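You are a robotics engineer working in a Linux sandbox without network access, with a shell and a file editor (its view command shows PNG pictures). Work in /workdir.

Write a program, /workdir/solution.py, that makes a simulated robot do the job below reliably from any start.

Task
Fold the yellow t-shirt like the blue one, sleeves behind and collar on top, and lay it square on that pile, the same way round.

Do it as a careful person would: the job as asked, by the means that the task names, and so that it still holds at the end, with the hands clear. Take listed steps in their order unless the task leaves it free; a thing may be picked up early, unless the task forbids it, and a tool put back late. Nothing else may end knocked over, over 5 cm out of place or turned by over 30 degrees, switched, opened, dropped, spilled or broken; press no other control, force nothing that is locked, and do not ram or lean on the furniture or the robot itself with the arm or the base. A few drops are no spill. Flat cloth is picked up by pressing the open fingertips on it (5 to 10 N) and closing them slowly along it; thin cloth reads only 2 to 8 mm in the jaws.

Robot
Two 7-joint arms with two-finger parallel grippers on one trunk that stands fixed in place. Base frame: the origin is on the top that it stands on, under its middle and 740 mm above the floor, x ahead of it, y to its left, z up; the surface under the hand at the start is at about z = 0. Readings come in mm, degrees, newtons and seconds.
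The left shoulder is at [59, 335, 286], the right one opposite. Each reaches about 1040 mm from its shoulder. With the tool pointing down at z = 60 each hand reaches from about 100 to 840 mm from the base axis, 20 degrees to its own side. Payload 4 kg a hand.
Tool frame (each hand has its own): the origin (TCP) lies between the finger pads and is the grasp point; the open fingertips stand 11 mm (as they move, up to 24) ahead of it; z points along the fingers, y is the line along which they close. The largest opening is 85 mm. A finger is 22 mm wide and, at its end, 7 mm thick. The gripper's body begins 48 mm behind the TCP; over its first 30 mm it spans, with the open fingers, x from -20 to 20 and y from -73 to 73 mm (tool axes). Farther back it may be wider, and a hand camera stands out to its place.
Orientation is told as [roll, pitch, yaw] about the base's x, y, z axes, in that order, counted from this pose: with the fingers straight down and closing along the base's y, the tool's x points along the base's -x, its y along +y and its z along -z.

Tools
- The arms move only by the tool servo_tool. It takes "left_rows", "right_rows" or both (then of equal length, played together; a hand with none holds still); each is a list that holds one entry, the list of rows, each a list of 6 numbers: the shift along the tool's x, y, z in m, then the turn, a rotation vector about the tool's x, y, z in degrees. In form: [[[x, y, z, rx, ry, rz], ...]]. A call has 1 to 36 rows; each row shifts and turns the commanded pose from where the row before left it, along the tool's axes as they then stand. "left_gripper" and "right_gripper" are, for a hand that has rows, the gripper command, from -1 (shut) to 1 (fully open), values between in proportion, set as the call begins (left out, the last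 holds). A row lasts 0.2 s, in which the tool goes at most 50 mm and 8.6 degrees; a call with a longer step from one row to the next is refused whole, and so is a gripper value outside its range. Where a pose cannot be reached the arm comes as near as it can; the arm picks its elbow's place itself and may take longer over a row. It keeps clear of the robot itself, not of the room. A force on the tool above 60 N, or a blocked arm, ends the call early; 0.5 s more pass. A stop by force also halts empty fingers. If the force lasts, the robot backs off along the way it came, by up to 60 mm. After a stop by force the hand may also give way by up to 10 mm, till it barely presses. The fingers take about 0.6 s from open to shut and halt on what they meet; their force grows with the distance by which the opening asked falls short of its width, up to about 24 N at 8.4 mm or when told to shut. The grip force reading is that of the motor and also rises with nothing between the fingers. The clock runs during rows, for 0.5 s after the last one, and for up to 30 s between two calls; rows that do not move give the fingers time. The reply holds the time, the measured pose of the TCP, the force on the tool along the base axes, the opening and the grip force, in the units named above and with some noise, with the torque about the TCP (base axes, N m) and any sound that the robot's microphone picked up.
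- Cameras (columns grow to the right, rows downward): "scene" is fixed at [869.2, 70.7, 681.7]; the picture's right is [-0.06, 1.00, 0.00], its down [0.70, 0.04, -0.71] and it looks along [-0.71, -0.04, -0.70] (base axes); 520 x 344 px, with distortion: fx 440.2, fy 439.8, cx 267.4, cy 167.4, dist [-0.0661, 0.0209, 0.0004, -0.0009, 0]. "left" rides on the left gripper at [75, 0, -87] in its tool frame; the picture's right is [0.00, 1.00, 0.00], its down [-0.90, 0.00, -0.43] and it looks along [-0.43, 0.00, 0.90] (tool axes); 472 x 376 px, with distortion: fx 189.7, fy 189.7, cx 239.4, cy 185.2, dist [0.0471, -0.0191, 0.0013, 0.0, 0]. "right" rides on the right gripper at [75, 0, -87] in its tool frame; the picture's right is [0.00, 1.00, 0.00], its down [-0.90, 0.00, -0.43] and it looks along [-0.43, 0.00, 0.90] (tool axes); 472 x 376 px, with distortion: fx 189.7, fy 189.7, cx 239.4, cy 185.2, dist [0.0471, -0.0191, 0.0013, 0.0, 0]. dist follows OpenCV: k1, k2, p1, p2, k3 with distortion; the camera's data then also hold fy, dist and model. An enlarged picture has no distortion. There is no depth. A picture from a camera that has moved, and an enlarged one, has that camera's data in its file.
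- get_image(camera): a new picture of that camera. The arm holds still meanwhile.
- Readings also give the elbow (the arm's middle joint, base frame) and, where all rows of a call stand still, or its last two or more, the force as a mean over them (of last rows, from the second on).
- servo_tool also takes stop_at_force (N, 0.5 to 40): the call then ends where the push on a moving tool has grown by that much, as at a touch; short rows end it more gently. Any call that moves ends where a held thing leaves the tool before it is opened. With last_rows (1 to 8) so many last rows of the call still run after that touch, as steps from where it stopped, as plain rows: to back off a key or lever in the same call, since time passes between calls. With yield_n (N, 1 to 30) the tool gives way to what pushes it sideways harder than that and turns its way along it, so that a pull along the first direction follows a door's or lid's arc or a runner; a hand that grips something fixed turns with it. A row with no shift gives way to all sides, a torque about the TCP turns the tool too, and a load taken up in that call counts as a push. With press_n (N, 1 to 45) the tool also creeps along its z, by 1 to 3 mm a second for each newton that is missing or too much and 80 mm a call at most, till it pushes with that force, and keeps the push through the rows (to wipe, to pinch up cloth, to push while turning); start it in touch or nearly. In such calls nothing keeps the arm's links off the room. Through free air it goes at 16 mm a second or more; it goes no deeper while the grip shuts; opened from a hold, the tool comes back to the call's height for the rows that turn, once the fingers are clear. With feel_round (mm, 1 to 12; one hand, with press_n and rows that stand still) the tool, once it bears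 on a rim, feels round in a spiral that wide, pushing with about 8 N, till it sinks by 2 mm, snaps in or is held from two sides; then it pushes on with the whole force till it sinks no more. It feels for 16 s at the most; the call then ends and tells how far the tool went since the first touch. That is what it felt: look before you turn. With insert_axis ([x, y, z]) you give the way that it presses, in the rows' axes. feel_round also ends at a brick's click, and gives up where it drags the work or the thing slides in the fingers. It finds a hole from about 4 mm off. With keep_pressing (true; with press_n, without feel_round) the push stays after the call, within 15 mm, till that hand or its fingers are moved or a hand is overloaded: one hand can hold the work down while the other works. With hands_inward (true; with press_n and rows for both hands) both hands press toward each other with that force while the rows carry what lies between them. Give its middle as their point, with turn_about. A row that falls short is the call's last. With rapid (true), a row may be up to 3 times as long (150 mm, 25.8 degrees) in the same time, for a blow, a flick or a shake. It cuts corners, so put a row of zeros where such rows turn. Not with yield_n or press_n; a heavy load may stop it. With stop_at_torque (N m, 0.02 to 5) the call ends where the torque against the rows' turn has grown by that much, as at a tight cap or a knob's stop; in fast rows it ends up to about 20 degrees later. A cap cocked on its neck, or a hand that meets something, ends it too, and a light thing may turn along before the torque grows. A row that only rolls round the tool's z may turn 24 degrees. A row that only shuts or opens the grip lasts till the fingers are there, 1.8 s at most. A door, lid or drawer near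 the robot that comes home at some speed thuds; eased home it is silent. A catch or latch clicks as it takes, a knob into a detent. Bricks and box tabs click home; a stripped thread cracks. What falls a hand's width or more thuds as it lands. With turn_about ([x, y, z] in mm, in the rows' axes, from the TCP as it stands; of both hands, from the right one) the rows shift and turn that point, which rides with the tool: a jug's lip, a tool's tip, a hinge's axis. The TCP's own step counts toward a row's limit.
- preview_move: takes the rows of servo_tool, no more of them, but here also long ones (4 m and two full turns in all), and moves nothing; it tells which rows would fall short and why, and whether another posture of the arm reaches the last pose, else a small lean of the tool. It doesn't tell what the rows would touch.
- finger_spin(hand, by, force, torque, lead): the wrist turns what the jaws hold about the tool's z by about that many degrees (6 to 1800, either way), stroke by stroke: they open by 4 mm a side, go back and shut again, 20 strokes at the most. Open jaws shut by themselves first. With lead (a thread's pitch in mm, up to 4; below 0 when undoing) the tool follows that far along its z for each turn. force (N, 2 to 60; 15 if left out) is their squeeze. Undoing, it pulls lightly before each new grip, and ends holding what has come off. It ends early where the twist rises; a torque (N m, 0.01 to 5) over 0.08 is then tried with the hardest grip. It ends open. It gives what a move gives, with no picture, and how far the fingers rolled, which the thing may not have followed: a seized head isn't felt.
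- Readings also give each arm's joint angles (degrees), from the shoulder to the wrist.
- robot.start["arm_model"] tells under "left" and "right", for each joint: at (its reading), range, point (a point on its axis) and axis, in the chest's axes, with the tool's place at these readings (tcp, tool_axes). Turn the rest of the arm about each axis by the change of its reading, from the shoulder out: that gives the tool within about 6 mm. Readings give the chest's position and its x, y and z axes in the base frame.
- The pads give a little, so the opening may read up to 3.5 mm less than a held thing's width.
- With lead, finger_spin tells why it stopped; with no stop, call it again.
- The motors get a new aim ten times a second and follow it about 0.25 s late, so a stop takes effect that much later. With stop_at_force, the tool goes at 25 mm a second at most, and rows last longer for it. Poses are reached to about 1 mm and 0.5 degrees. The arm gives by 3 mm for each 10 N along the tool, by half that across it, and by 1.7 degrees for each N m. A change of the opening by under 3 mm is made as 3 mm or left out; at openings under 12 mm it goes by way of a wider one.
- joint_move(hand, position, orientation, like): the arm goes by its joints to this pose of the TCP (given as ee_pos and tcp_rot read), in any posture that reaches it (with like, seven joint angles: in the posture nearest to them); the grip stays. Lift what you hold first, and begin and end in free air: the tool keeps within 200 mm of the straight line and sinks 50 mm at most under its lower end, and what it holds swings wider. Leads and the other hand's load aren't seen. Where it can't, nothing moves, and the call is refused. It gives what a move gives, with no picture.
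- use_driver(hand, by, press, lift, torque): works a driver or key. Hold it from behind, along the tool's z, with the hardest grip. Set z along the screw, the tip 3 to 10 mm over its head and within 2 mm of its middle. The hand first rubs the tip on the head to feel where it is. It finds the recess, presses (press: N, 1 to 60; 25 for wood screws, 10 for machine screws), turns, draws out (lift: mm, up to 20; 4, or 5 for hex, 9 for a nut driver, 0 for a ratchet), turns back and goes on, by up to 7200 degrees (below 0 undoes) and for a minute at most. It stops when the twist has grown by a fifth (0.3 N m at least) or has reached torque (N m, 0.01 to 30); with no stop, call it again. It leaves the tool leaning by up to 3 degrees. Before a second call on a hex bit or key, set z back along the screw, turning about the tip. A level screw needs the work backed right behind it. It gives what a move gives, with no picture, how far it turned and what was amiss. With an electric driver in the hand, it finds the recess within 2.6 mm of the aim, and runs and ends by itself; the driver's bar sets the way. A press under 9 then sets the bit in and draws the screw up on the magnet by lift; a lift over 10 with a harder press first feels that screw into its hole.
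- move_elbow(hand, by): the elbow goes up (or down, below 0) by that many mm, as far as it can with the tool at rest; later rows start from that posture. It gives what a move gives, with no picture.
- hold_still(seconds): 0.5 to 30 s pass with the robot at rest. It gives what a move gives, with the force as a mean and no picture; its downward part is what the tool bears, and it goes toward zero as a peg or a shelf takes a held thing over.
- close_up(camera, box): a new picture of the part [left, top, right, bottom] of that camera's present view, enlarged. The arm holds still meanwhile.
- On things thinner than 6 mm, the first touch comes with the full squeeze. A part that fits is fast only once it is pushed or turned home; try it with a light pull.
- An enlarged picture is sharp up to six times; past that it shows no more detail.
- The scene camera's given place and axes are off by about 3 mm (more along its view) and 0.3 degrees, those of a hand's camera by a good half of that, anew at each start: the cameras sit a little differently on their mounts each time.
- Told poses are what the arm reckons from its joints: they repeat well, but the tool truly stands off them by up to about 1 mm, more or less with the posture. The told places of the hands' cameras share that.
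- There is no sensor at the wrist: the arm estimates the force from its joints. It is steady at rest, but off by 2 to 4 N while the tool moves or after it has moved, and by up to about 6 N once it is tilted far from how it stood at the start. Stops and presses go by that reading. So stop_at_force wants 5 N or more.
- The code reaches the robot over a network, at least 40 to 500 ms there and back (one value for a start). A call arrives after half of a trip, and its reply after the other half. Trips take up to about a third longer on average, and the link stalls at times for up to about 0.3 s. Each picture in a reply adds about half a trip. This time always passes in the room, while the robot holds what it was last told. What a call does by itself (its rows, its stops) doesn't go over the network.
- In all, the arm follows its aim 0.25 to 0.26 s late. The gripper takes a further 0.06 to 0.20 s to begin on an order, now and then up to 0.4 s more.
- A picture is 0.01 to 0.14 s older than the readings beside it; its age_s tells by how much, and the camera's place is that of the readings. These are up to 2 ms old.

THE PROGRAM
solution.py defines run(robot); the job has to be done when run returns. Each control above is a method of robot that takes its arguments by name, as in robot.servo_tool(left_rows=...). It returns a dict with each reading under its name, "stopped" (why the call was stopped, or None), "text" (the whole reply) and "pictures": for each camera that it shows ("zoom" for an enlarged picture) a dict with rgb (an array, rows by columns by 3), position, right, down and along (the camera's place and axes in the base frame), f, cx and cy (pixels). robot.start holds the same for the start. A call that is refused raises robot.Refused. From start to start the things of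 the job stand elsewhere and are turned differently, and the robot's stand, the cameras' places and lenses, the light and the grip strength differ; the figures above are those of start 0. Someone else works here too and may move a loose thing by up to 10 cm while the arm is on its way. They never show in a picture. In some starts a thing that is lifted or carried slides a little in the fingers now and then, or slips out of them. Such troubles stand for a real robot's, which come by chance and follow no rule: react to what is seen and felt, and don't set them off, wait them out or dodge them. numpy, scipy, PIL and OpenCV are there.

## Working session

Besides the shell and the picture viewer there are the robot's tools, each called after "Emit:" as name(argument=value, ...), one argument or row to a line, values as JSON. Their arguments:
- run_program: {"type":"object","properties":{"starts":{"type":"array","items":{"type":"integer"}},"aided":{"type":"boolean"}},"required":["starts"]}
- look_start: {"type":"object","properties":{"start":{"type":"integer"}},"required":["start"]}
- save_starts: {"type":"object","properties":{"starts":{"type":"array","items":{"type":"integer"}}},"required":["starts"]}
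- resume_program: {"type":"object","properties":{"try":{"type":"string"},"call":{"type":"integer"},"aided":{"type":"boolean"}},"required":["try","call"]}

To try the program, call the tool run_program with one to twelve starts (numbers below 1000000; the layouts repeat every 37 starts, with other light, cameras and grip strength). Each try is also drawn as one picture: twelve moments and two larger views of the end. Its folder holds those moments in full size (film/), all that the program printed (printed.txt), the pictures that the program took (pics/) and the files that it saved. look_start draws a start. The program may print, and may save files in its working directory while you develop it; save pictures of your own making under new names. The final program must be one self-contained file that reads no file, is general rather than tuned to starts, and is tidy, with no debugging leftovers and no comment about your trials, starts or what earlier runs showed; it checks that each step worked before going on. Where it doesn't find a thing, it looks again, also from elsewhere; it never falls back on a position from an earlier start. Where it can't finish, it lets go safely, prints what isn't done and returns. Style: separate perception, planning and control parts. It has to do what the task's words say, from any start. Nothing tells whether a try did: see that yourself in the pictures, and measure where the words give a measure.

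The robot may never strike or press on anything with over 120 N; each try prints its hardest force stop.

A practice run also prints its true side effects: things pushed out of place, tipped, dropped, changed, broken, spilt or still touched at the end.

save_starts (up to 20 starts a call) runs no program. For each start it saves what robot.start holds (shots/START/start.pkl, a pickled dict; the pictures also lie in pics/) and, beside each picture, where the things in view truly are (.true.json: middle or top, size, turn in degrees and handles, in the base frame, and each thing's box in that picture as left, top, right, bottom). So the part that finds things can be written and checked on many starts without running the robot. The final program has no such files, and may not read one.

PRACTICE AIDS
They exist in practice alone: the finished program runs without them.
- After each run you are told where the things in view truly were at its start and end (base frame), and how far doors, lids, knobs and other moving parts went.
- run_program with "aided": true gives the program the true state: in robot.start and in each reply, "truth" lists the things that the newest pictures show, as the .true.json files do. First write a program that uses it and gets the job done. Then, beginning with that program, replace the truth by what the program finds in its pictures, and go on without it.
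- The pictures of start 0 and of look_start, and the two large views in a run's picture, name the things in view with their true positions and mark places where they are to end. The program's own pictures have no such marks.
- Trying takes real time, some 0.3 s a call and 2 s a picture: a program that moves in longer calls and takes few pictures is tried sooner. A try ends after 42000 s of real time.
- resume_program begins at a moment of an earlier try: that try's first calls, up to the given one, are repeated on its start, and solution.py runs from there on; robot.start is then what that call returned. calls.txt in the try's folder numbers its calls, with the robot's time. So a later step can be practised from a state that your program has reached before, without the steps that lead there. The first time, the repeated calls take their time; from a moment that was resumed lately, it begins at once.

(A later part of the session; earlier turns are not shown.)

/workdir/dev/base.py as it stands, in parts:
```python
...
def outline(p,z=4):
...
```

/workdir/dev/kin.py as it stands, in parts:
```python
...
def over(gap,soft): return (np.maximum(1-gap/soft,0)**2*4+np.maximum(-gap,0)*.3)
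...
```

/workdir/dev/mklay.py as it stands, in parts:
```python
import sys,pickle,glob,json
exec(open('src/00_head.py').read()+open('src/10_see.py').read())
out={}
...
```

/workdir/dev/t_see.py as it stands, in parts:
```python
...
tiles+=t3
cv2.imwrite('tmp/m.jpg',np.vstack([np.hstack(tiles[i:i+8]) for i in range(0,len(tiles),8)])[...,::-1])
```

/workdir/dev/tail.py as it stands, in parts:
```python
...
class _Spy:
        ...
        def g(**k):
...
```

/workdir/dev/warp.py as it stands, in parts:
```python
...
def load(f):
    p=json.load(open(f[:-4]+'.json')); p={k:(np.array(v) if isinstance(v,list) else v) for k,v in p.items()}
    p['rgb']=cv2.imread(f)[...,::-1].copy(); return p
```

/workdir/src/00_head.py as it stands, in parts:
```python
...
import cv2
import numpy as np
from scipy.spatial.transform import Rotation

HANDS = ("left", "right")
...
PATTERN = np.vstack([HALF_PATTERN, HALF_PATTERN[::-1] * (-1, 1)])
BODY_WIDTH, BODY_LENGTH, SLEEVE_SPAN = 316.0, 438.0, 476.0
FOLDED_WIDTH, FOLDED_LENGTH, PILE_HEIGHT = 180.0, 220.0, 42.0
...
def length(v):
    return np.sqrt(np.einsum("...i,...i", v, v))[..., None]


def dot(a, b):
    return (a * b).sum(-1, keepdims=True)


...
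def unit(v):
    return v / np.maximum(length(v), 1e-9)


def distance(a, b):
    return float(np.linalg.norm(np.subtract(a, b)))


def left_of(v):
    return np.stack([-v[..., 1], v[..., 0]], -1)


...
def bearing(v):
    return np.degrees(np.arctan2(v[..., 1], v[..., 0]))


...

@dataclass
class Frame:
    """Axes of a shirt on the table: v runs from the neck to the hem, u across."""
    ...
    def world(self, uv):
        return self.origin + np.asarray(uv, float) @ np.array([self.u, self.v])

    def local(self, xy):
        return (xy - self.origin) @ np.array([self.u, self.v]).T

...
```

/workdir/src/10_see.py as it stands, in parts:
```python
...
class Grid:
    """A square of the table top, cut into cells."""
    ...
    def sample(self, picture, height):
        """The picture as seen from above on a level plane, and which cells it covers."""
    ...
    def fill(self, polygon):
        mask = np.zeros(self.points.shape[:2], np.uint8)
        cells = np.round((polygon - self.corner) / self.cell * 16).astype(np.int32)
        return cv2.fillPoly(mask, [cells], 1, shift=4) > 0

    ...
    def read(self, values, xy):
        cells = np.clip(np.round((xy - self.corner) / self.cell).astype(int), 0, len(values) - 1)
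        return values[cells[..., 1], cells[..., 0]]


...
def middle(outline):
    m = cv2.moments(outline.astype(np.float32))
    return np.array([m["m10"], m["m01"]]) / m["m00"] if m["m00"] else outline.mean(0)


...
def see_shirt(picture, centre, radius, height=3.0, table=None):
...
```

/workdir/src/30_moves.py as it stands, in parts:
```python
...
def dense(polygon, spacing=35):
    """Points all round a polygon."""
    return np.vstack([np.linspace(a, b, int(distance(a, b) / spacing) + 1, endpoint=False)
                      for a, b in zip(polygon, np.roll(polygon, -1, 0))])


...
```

```bash
cd /workdir; python3 - <<'EOF'
s=open('src/00_head.py').read()
s=s.replace("import numpy as np\n","import numpy as np\nfrom scipy.spatial import cKDTree\n")
s=s.replace('''@dataclass
class Frame''','''def dense(polygon, spacing):
    """Points all round a polygon."""
    return np.vstack([np.linspace(a, b, int(distance(a, b) / spacing) + 1, endpoint=False)
                      for a, b in zip(polygon, np.roll(polygon, -1, 0))])


def mirrored(points):
    return np.vstack([points, np.array(points) * (-1, 1)]).astype(float)


@dataclass
class Frame''')
open('src/00_head.py','w').write(s)

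s=open('src/10_see.py').read()
s+='''

def inset_point(outline, tip, depth):
    """The point so far inside the cloth from a tip of its outline."""
    grid = Grid(tip, 40, 2.0)
    near = grid.fill(outline) & (length(grid.points - tip)[..., 0] < 40)
    return tip + depth * unit(grid.points[near].mean(0) - tip) if near.any() else tip


def find_tips(outline):
    """Corners that stick out of the cloth, each with the angle by which the outline turns there."""
    hull = cv2.approxPolyDP(cv2.convexHull(outline.astype(np.float32)), 9, True)[:, 0].astype(float)
    edges = unit(np.roll(hull, -1, 0) - hull)
    turns = np.degrees(np.arccos(np.clip(dot(edges, np.roll(edges, 1, 0))[:, 0], -1, 1)))
    return hull, turns


def find_hem(outline):
    """The hem's two corners and the direction from it into the shirt, or None."""
    found = []
    for angle in range(0, 360, 10):
        frame = Frame(middle(outline), angle)
        for _ in range(2):
            u, v = frame.local(outline).T
            end = v > v.max() - 70
            corners = np.array([outline[np.argmax(np.where(end, v + side * u, -np.inf))] for side in (-1, 1)])
            frame = Frame(corners.mean(0), bearing(corners[1] - corners[0]) - 90)
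        width = distance(*corners)
        u, v = frame.local(outline).T
        edge = v[(abs(u) < width / 2 - 25) & (v > -70)]
        flanks = [u[(u * side > 0) & (abs(v + 65) < 35)] * side for side in (-1, 1)]
        if abs(width - BODY_WIDTH + 12) > 32 or len(edge) < 100 or min(map(len, flanks)) < 20:
            continue
        flaw = max(abs(edge).max() / 22, *(abs(flank - width / 2).max() / 32 for flank in flanks))
        if flaw < 1:
            found.append((flaw + abs(width - BODY_WIDTH + 6) / 30, corners, -frame.v))
    return min(found, key=lambda hem: hem[0])[1:] if found else None


def folded_pattern(sides=(), halved=False):
    """The shirt's outline once these sides, and perhaps the lower half, are folded over."""
    low = (-FOLDED_WIDTH / 2 if -1 in sides else -np.inf, -np.inf)
    high = (FOLDED_WIDTH / 2 if 1 in sides else np.inf, FOLDED_LENGTH if halved else np.inf)
    return np.clip(dense(PATTERN, 10), low, high)


def match(outline, pattern, frame):
    """The frame, from a first guess, that lays the pattern on the outline, and the offset at each pattern point."""
    points = dense(pattern, 5)
    tree = cKDTree(outline)
    frame = Frame(frame.origin + middle(outline) - middle(frame.world(pattern)), frame.angle)
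    for _ in range(25):
        placed = frame.world(points)
        gaps, nearest = tree.query(placed)
        weights = 1 / (1 + (gaps / 8) ** 2)
        centre = weights @ placed / weights.sum()
        pull, arms = outline[nearest] - placed, placed - centre
        turn = np.degrees(weights @ dot(left_of(arms), pull)[:, 0] / (weights @ dot(arms, arms)[:, 0]))
        swung = Frame(centre, 0).local(frame.origin)
        frame = Frame(Frame(centre, turn).world(swung) + weights @ pull / weights.sum(), frame.angle + turn)
    uv = frame.local(outline)
    gaps = np.concatenate([tree.query(frame.world(points))[0], cKDTree(points).query(uv)[0]])
    return frame, np.vstack([points, uv]), gaps
'''
open('src/10_see.py','w').write(s)
EOF
cat > tmp/t.py <<'EOF'
import sys,pickle,glob
exec(open('src/00_head.py').read()+open('src/10_see.py').read())
sys.path.insert(0,'dev'); from warp import load
tiles=[]
for d in('015_start37','015_start111','015_start148','015_start74'):
    F=None
    for name,sides,hv in(('s',0,0),('b',(),0),('c1',(1,),0),('c',(1,-1),0),('d',(1,-1),1)):
        try: p=load(f'runs/{d}/pics/008_scene.png') if name=='s' else pickle.load(open(f'runs/{d}/v_{name}.pkl','rb'))
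        except Exception as e: tiles.append(np.zeros((280,280,3),'u1')); continue
        s=see_shirt(p,(450,-50),280,3 if name in'sb' else 8); g=Grid((450,-50),280,2.); im=g.sample(p,3)[0].astype('u1').copy(); c=lambda q:np.round((np.asarray(q,float)-g.corner)/g.cell).astype(int)
        H=find_hem(s.outline); cv2.polylines(im,[c(s.outline)],True,(0,255,255),1)
        if H: cv2.line(im,*map(tuple,c(H[0]).tolist()),(255,0,0),2)
        txt=f'{d[9:]} {name} p{s.print_area:.0f}'
        if name!='s':
            if name=='b' and H: F=Frame(H[0].mean(0)+H[1]*438,bearing(-H[1]))
            if F:
                pat=folded_pattern(sides,hv); F,uv,gaps=match(s.outline,pat,F); cv2.polylines(im,[c(F.world(pat))],True,(255,255,255),1); txt+=' g%.0f/%.0f'%(np.percentile(gaps,80),gaps.max())
        cv2.putText(im,txt,(2,14),0,.5,(255,255,255)); tiles.append(im)
cv2.imwrite('tmp/m.jpg',np.vstack([np.hstack(tiles[i:i+5]) for i in range(0,len(tiles),5)])[...,::-1])
EOF
python3 tmp/t.py
```

```text
(no output)
```

View /workdir/tmp/m.jpg

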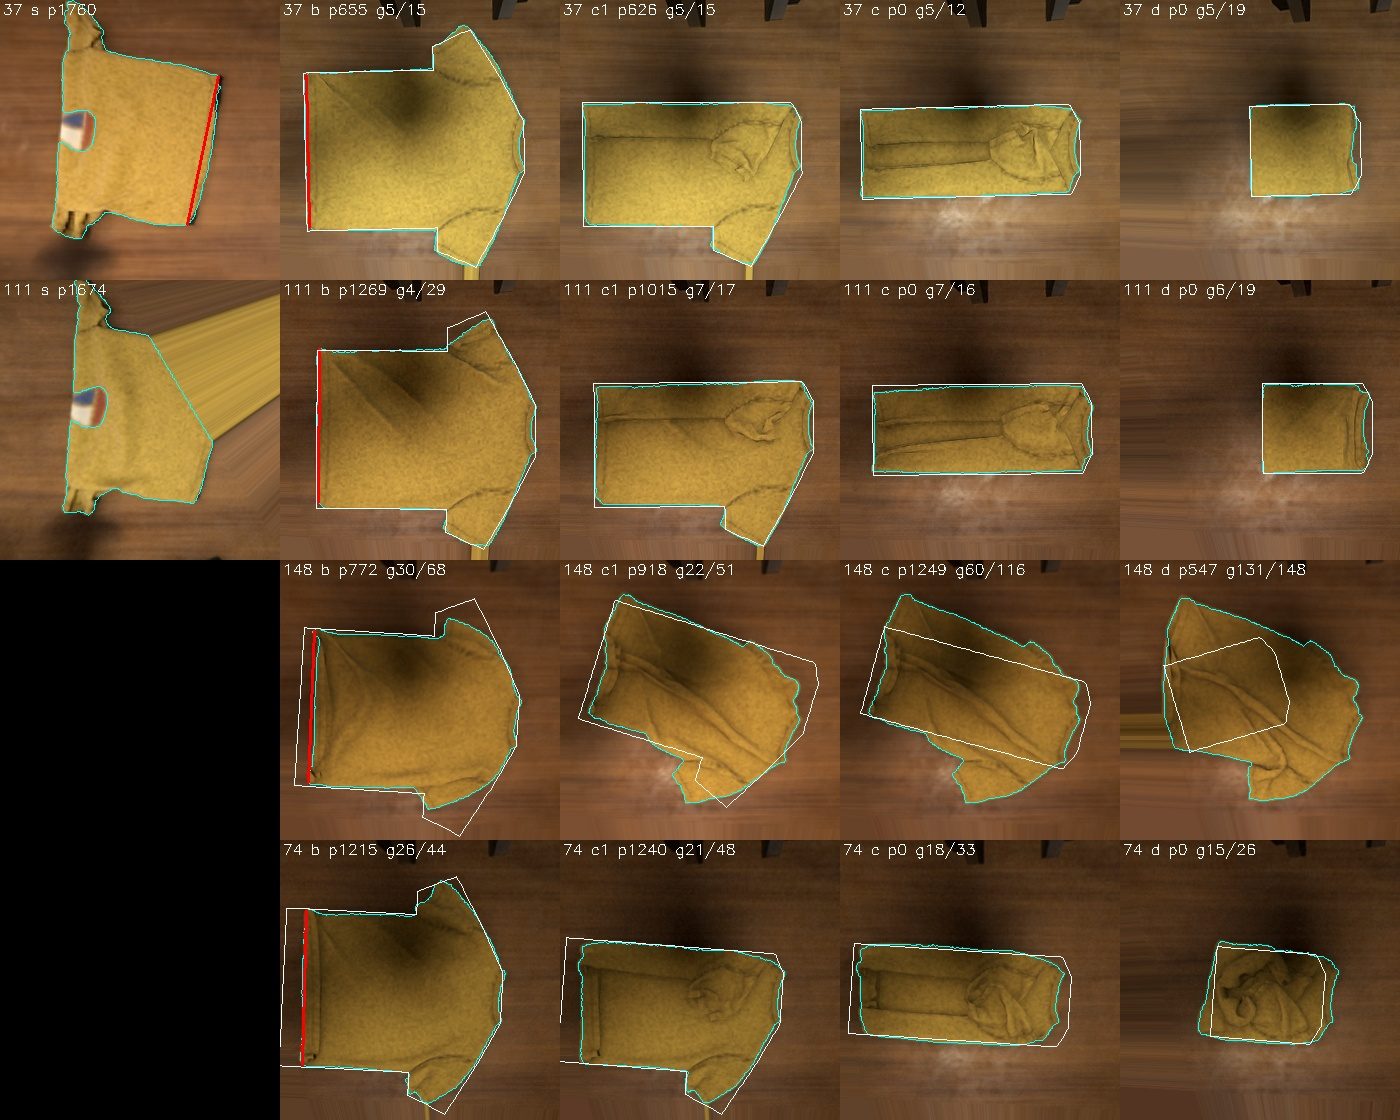

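```bash
cd /workdir && ls src dev && cat src/00_head.py
```

```text
dev:
base.py
e1.py
e2.py
e3.py
e4.py
e5.py
f1.py
fake.py
g1.py
g2.py
k1.py
kin.py
lg.sh
lg2.sh
mk.sh
mklay.py
mont.py
s1.py
sv.py
t_plan.py
t_see.py
t_table.py
tail.py
views.py
warp.py
why.py

src:
00_head.py
10_see.py
20_arm.py
30_moves.py
40_arms.py
"""Fold the yellow t-shirt and lay it square on the pile of folded shirts.

The shirt is spread out, laid face down, folded at both sides and in half, and
turned over on to the pile. Every step starts from a new look at the shirt.
Lengths are in mm and angles in degrees, in the robot's base frame.
"""
from dataclasses import dataclass

import cv2
import numpy as np
from scipy.spatial import cKDTree
from scipy.spatial.transform import Rotation

HANDS = ("left", "right")

# Half the outline of the flat shirt: (across from the middle, along from the neck).
HALF_PATTERN = np.array([(52, 0), (140, 45), (238, 102), (205, 178), (158, 178), (158, 438)], float)
PATTERN = np.vstack([HALF_PATTERN, HALF_PATTERN[::-1] * (-1, 1)])
BODY_WIDTH, BODY_LENGTH, SLEEVE_SPAN = 316.0, 438.0, 476.0
FOLDED_WIDTH, FOLDED_LENGTH, PILE_HEIGHT = 180.0, 220.0, 42.0
FOLDED_CORNERS = np.array([(-1, -1), (1, -1), (1, 1), (-1, 1)]) * (FOLDED_WIDTH / 2, FOLDED_LENGTH / 2)

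# Where the robot stands on the table: middle and radius of its three feet.
FEET = (((59, 335), 50), ((59, -335), 50), ((0, 0), 45))


# ================================================================ geometry

def length(v):
    return np.sqrt(np.einsum("...i,...i", v, v))[..., None]


def dot(a, b):
    return (a * b).sum(-1, keepdims=True)


def cross(a, b):
    return a[..., [1, 2, 0]] * b[..., [2, 0, 1]] - a[..., [2, 0, 1]] * b[..., [1, 2, 0]]


def unit(v):
    return v / np.maximum(length(v), 1e-9)


def distance(a, b):
    return float(np.linalg.norm(np.subtract(a, b)))


def left_of(v):
    return np.stack([-v[..., 1], v[..., 0]], -1)


def direction(angle):
    return np.stack([np.cos(np.radians(angle)), np.sin(np.radians(angle))], -1)


def bearing(v):
    return np.degrees(np.arctan2(v[..., 1], v[..., 0]))


def nearest_turn(angle, reference):
    return angle + 360 * np.round((reference - angle) / 360)


def dense(polygon, spacing):
    """Points all round a polygon."""
    return np.vstack([np.linspace(a, b, int(distance(a, b) / spacing) + 1, endpoint=False)
                      for a, b in zip(polygon, np.roll(polygon, -1, 0))])


def mirrored(points):
    return np.vstack([points, np.array(points) * (-1, 1)]).astype(float)


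@dataclass
class Frame:
    """Axes of a shirt on the table: v runs from the neck to the hem, u across."""
    origin: np.ndarray
    angle: float

    @property
    def v(self):
        return direction(self.angle)

    @property
    def u(self):
        return left_of(self.v)

    def world(self, uv):
        return self.origin + np.asarray(uv, float) @ np.array([self.u, self.v])

    def local(self, xy):
        return (xy - self.origin) @ np.array([self.u, self.v]).T

    def moved(self, u, v, turn=0.0):
        return Frame(self.world((u, v)), self.angle + turn)
```

```bash
cd /workdir && cat src/10_see.py
```

```text
# ================================================================ perception

def project(picture, points):
    """Pixel columns and rows of points; far outside the picture where they are not in view."""
    ray = points - np.asarray(picture["position"])
    depth = ray @ np.asarray(picture["along"])
    x, y = (ray @ np.asarray(picture[axis]) / np.maximum(depth, 1) for axis in ("right", "down"))
    r2 = x * x + y * y
    k1, k2, p1, p2, k3 = picture.get("dist", (0,) * 5)
    gain = 1 + k1 * r2 + k2 * r2 ** 2 + k3 * r2 ** 3
    column = (x * gain + 2 * p1 * x * y + p2 * (r2 + 2 * x * x)) * picture["f"] + picture["cx"]
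    row = (y * gain + p1 * (r2 + 2 * y * y) + 2 * p2 * x * y) * picture.get("fy", picture["f"]) + picture["cy"]
    unseen = (depth <= 1) | (r2 > 2.8)
    return np.where(unseen, -999, column), np.where(unseen, -999, row)


def at_height(xy, height):
    return np.concatenate([xy, np.full(xy.shape[:-1] + (1,), float(height))], -1)


def spread(mask, cells):
    """The mask grown, or shrunk for a negative number, by so many cells."""
    disc = cv2.getStructuringElement(cv2.MORPH_ELLIPSE, (2 * abs(int(cells)) + 1,) * 2)
    return (cv2.dilate if cells > 0 else cv2.erode)(mask.astype(np.uint8), disc) > 0


class Grid:
    """A square of the table top, cut into cells."""

    def __init__(self, centre, radius, cell):
        self.corner, self.cell = np.asarray(centre, float) - radius, cell
        steps = np.arange(int(2 * radius / cell)) * cell
        self.points = self.corner + np.stack(np.meshgrid(steps, steps), -1)

    def sample(self, picture, height):
        """The picture as seen from above on a level plane, and which cells it covers."""
        column, row = project(picture, at_height(self.points, height))
        rows, columns = picture["rgb"].shape[:2]
        seen = (column >= 1) & (column < columns - 2) & (row >= 1) & (row < picture.get("free_rows", rows) - 2)
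        rgb = cv2.remap(picture["rgb"].astype(np.float32), column.astype(np.float32), row.astype(np.float32),
                        cv2.INTER_LINEAR, borderMode=cv2.BORDER_REPLICATE)
        return rgb, seen

    def fill(self, polygon):
        mask = np.zeros(self.points.shape[:2], np.uint8)
        cells = np.round((polygon - self.corner) / self.cell * 16).astype(np.int32)
        return cv2.fillPoly(mask, [cells], 1, shift=4) > 0

    def outlines(self, mask):
        """Outlines of the patches in a mask, the largest first."""
        found = cv2.findContours(mask.astype(np.uint8), cv2.RETR_EXTERNAL, cv2.CHAIN_APPROX_NONE)[0]
        return [c[:, 0] * self.cell + self.corner for c in sorted(found, key=cv2.contourArea, reverse=True)]

    def read(self, values, xy):
        cells = np.clip(np.round((xy - self.corner) / self.cell).astype(int), 0, len(values) - 1)
        return values[cells[..., 1], cells[..., 0]]


def area(outline):
    return cv2.contourArea(outline.astype(np.float32))


def middle(outline):
    m = cv2.moments(outline.astype(np.float32))
    return np.array([m["m10"], m["m01"]]) / m["m00"] if m["m00"] else outline.mean(0)


class Colours:
    """Cloth colours in a top view, judged against the table's colour in the same view."""

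    def __init__(self, rgb, region):
        red, green, blue = np.moveaxis(np.log(cv2.GaussianBlur(rgb, (0, 0), 0.9) + 4), -1, 0)
        warmth = red - blue
        hue = (green - blue) / np.maximum(warmth, 0.3)
        lit = region & (warmth > 0.3) & (hue > 0.4) & (red > np.log(30))
        if lit.sum() < 50:
            lit = np.ones_like(region)
        wood = lit & (hue <= np.percentile(hue[lit], 25) + 0.12)
        for _ in range(2):
            wood = lit & (hue <= np.median(hue[wood]) + 0.1)
        hue = hue - np.median(hue[wood])
        self.warmth = warmth - np.median(warmth[wood])
        self.brightness = green - np.median(green[wood])
        shade = np.maximum(-0.5 - self.brightness, 0)
        self.yellow = region & (hue > 0.115 + 0.04 * shade) & (self.warmth > -0.2) & (self.brightness > -1.5)
        self.blue = region & (self.warmth < -0.75) & (self.brightness > -1.6)


def find_table(pictures, pile_corners):
    """The convex outline of the table ahead of the robot, or None.

    Seen from above on the table's plane, two pictures from different places
    agree on the table and on its edges, but not on the floor beyond them.
    """
    grid = Grid((350, 0), 850, 4.0)
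    details, darks = [], []
    usable = grid.points[..., 0] > 40
    for picture in pictures:
        rgb, seen = grid.sample(picture, 0)
        level = np.log(rgb[..., 0] + rgb[..., 1] + 16)
        details.append(cv2.GaussianBlur(level, (0, 0), 1.2) - cv2.GaussianBlur(level, (0, 0), 5))
        colours = Colours(rgb, seen & (length(grid.points - (300, 0))[..., 0] < 300))
        cloth = colours.yellow | spread(grid.fill(pile_corners), 3)
        darks.append(colours.brightness < -1)
        usable &= spread(seen, -3) & ~spread(spread(cloth, -8), 12)
    floor = (cv2.GaussianBlur(abs(details[0] - details[1]), (0, 0), 2) > 0.035) | darks[0] & darks[1]
    slopes = [-np.stack(np.gradient(detail)[::-1], -1) for detail in details]
    points, slopes = grid.points[usable], [slope[usable] for slope in slopes]

    standing = np.vstack([pile_corners, [foot for foot, _ in FEET]])
    lines = []
    for normal in direction(np.arange(-150, 151, 1.0)):
        steps = np.minimum(*(slope @ normal - abs(slope @ left_of(normal)) for slope in slopes))
        on_edge = steps > 0.008
        for beyond in (28, 48):
            on_edge[on_edge] = grid.read(floor, points[on_edge] + normal * beyond) | (steps[on_edge] > 0.024)
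        edge = np.zeros_like(usable)
        edge[usable] = on_edge
        votes = np.histogram(points[on_edge] @ normal, 250, (0, 1000), weights=steps[on_edge])[0]
        votes = np.convolve(votes, (1, 2, 1), "same")
        for peak in np.flatnonzero((votes > 1.2) & (votes >= np.roll(votes, 1)) & (votes > np.roll(votes, -1))):
            centre = normal * (peak * 4 + 2)
            if ((standing - centre) @ normal).max() < 10:
                along = centre + left_of(normal) * np.arange(-1000, 1000, 8.0)[:, None]
                along = along[grid.read(usable, along)]
                lines.append((votes[peak], centre, normal, along, grid.read(edge, along)))

    edges = []
    for share in (0.6, 0.5, 0.4, 0.3):
        for _, centre, normal, along, on_edge in sorted(lines, key=lambda line: -line[0]):
            inside = np.ones(len(along), bool)
            for other_centre, other_normal in edges:
                inside &= (along - other_centre) @ other_normal < -16
            if (on_edge & inside).sum() >= 7 / share and on_edge[inside].mean() > share:
                edges.append((centre, normal))
    polygon = np.array([(-40, -600), (1000, -600), (1000, 600), (-40, 600)], np.float32)
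    for centre, normal in edges:
        sheet = centre + np.array([(0, -3000), (0, 3000), (-3000, 3000), (-3000, -3000)]) @ [normal, left_of(normal)]
        polygon = cv2.intersectConvexConvex(polygon, sheet.astype(np.float32))[1][:, 0]
    return polygon.astype(float) if edges else None


def find_patches(pictures, colour, table=None):
    """Rough places of yellow or blue cloth, the likeliest first."""
    grid = Grid((200, 0), 900, 4.0)
    region = length(grid.points - (100, 0))[..., 0] < 850
    if table is not None:
        region &= spread(grid.fill(table), 10)
    for foot, radius in FEET:
        region &= length(grid.points - foot)[..., 0] > radius
    patches = []
    for picture in pictures:
        rgb, seen = grid.sample(picture, 35)
        colours = Colours(rgb, seen & region)
        mask = getattr(colours, colour) & (colours.brightness > (-0.3 if colour == "yellow" else -1.2))
        if colour == "blue":
            mask &= np.log((rgb[..., 2] + 4) / (rgb[..., 0] + 4)) > -0.1
        for patch in grid.outlines(spread(spread(spread(mask, 2), -9), 7))[:3]:
            if area(patch) > 6000:
                patches.append((middle(patch), min(area(patch), 40000)))
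    support = [sum(size for other, size in patches if distance(place, other) < 90) + own / 10 for place, own in patches]
    places = []
    for i in np.argsort(support)[::-1]:
        if all(distance(patches[i][0], place) > 120 for place in places):
            places.append(patches[i][0])
    return places


@dataclass
class Shirt:
    """The yellow shirt as one picture shows it."""
    outline: np.ndarray
    whole: bool  # none of it is out of view
    print_area: float  # of its chest print
    print_place: np.ndarray


def see_shirt(picture, centre, radius, height=3.0, table=None):
    grid = Grid(centre, radius + 90, 1.5)
    rgb, seen = grid.sample(picture, height)
    colours = Colours(rgb, seen if table is None else seen & spread(grid.fill(table), 8))
    outlines = grid.outlines(spread(spread(spread(colours.yellow, -1), 3), -2))
    if not outlines or area(outlines[0]) < 5000:
        return None
    outline = outlines[0]
    inner = spread(grid.fill(cv2.convexHull(outline.astype(np.float32))[:, 0]), -3) & spread(grid.fill(outline), 14)
    printed = spread(spread(inner & (colours.warmth < -0.35) & (colours.brightness > -0.7), -1), 1)
    seen[[0, -1]] = seen[:, [0, -1]] = False
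    return Shirt(outline, grid.read(spread(seen, -3), outline).all(), printed.sum() * grid.cell ** 2,
                 grid.points[printed].mean(0) if printed.any() else middle(outline))


def fit_rectangle(outline):
    """A frame at the middle of the outline's rectangle, v along its longer side, and its size (across, along)."""
    centre, size, angle = cv2.minAreaRect(outline.astype(np.float32))
    frame = Frame(np.array(centre), angle if size[0] > size[1] else angle + 90)
    size = np.sort(size)
    for _ in range(2):
        u, v = frame.local(outline).T
        sides = [np.polyfit(v[k], u[k], 1) for k in ((abs(v) < 0.3 * size[1]) & (u * sign > 0) for sign in (-1, 1))]
        slope, shift = np.mean(sides, 0)
        size[0] = sides[1][1] - sides[0][1]
        frame = frame.moved(shift, 0, np.degrees(slope))
    u, v = frame.local(outline).T
    ends = [np.percentile(v[(abs(u) < 0.35 * size[0]) & (v * sign > 0)] * sign, 85) * sign for sign in (-1, 1)]
    return frame.moved(0, np.mean(ends)), np.array([size[0], ends[1] - ends[0]])


def see_pile(picture, centre, radius):
    """The frame of the pile's top shirt, its origin in the middle and v pointing away from the collar, or None."""
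    grid = Grid(centre, radius + 60, 1.5)
    rgb, seen = grid.sample(picture, PILE_HEIGHT - 3)
    colours = Colours(rgb, seen)
    outlines = grid.outlines(spread(spread(colours.blue, -2), 2))
    if not outlines or not 0.72 < area(outlines[0]) / (FOLDED_WIDTH * FOLDED_LENGTH) < 1.2:
        return None
    frame, size = fit_rectangle(outlines[0])
    if abs(size - (FOLDED_WIDTH, FOLDED_LENGTH)).max() > 20:
        return None
    # The shoulders cut the corners of the collar end.
    u, v = frame.local(outlines[0]).T
    squareness = [sum((u * side + v * end).max() for side in (-1, 1)) for end in (-1, 1)]
    return frame.moved(0, 0, 0 if squareness[1] > squareness[0] else 180)


def inset_point(outline, tip, depth):
    """The point so far inside the cloth from a tip of its outline."""
    grid = Grid(tip, 40, 2.0)
    near = grid.fill(outline) & (length(grid.points - tip)[..., 0] < 40)
    return tip + depth * unit(grid.points[near].mean(0) - tip) if near.any() else tip


def find_tips(outline):
    """Corners that stick out of the cloth, each with the angle by which the outline turns there."""
    hull = cv2.approxPolyDP(cv2.convexHull(outline.astype(np.float32)), 9, True)[:, 0].astype(float)
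    edges = unit(np.roll(hull, -1, 0) - hull)
    turns = np.degrees(np.arccos(np.clip(dot(edges, np.roll(edges, 1, 0))[:, 0], -1, 1)))
    return hull, turns


def find_hem(outline):
    """The hem's two corners and the direction from it into the shirt, or None."""
    found = []
    for angle in range(0, 360, 10):
        frame = Frame(middle(outline), angle)
        for _ in range(2):
            u, v = frame.local(outline).T
            end = v > v.max() - 70
            corners = np.array([outline[np.argmax(np.where(end, v + side * u, -np.inf))] for side in (-1, 1)])
            frame = Frame(corners.mean(0), bearing(corners[1] - corners[0]) - 90)
        width = distance(*corners)
        u, v = frame.local(outline).T
        edge = v[(abs(u) < width / 2 - 25) & (v > -70)]
        flanks = [u[(u * side > 0) & (abs(v + 65) < 35)] * side for side in (-1, 1)]
        if abs(width - BODY_WIDTH + 12) > 32 or len(edge) < 100 or min(map(len, flanks)) < 20:
            continue
        flaw = max(abs(edge).max() / 22, *(abs(flank - width / 2).max() / 32 for flank in flanks))
        if flaw < 1:
            found.append((flaw + abs(width - BODY_WIDTH + 6) / 30, corners, -frame.v))
    return min(found, key=lambda hem: hem[0])[1:] if found else None


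def folded_pattern(sides=(), halved=False):
    """The shirt's outline once these sides, and perhaps the lower half, are folded over."""
    low = (-FOLDED_WIDTH / 2 if -1 in sides else -np.inf, -np.inf)
    high = (FOLDED_WIDTH / 2 if 1 in sides else np.inf, FOLDED_LENGTH if halved else np.inf)
    return np.clip(dense(PATTERN, 10), low, high)


def match(outline, pattern, frame):
    """The frame, from a first guess, that lays the pattern on the outline, and the offset at each pattern point."""
    points = dense(pattern, 5)
    tree = cKDTree(outline)
    frame = Frame(frame.origin + middle(outline) - middle(frame.world(pattern)), frame.angle)
    for _ in range(25):
        placed = frame.world(points)
        gaps, nearest = tree.query(placed)
        weights = 1 / (1 + (gaps / 8) ** 2)
        centre = weights @ placed / weights.sum()
        pull, arms = outline[nearest] - placed, placed - centre
        turn = np.degrees(weights @ dot(left_of(arms), pull)[:, 0] / (weights @ dot(arms, arms)[:, 0]))
        swung = Frame(centre, 0).local(frame.origin)
        frame = Frame(Frame(centre, turn).world(swung) + weights @ pull / weights.sum(), frame.angle + turn)
    uv = frame.local(outline)
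    gaps = np.concatenate([tree.query(frame.world(points))[0], cKDTree(points).query(uv)[0]])
    return frame, np.vstack([points, uv]), gaps
```

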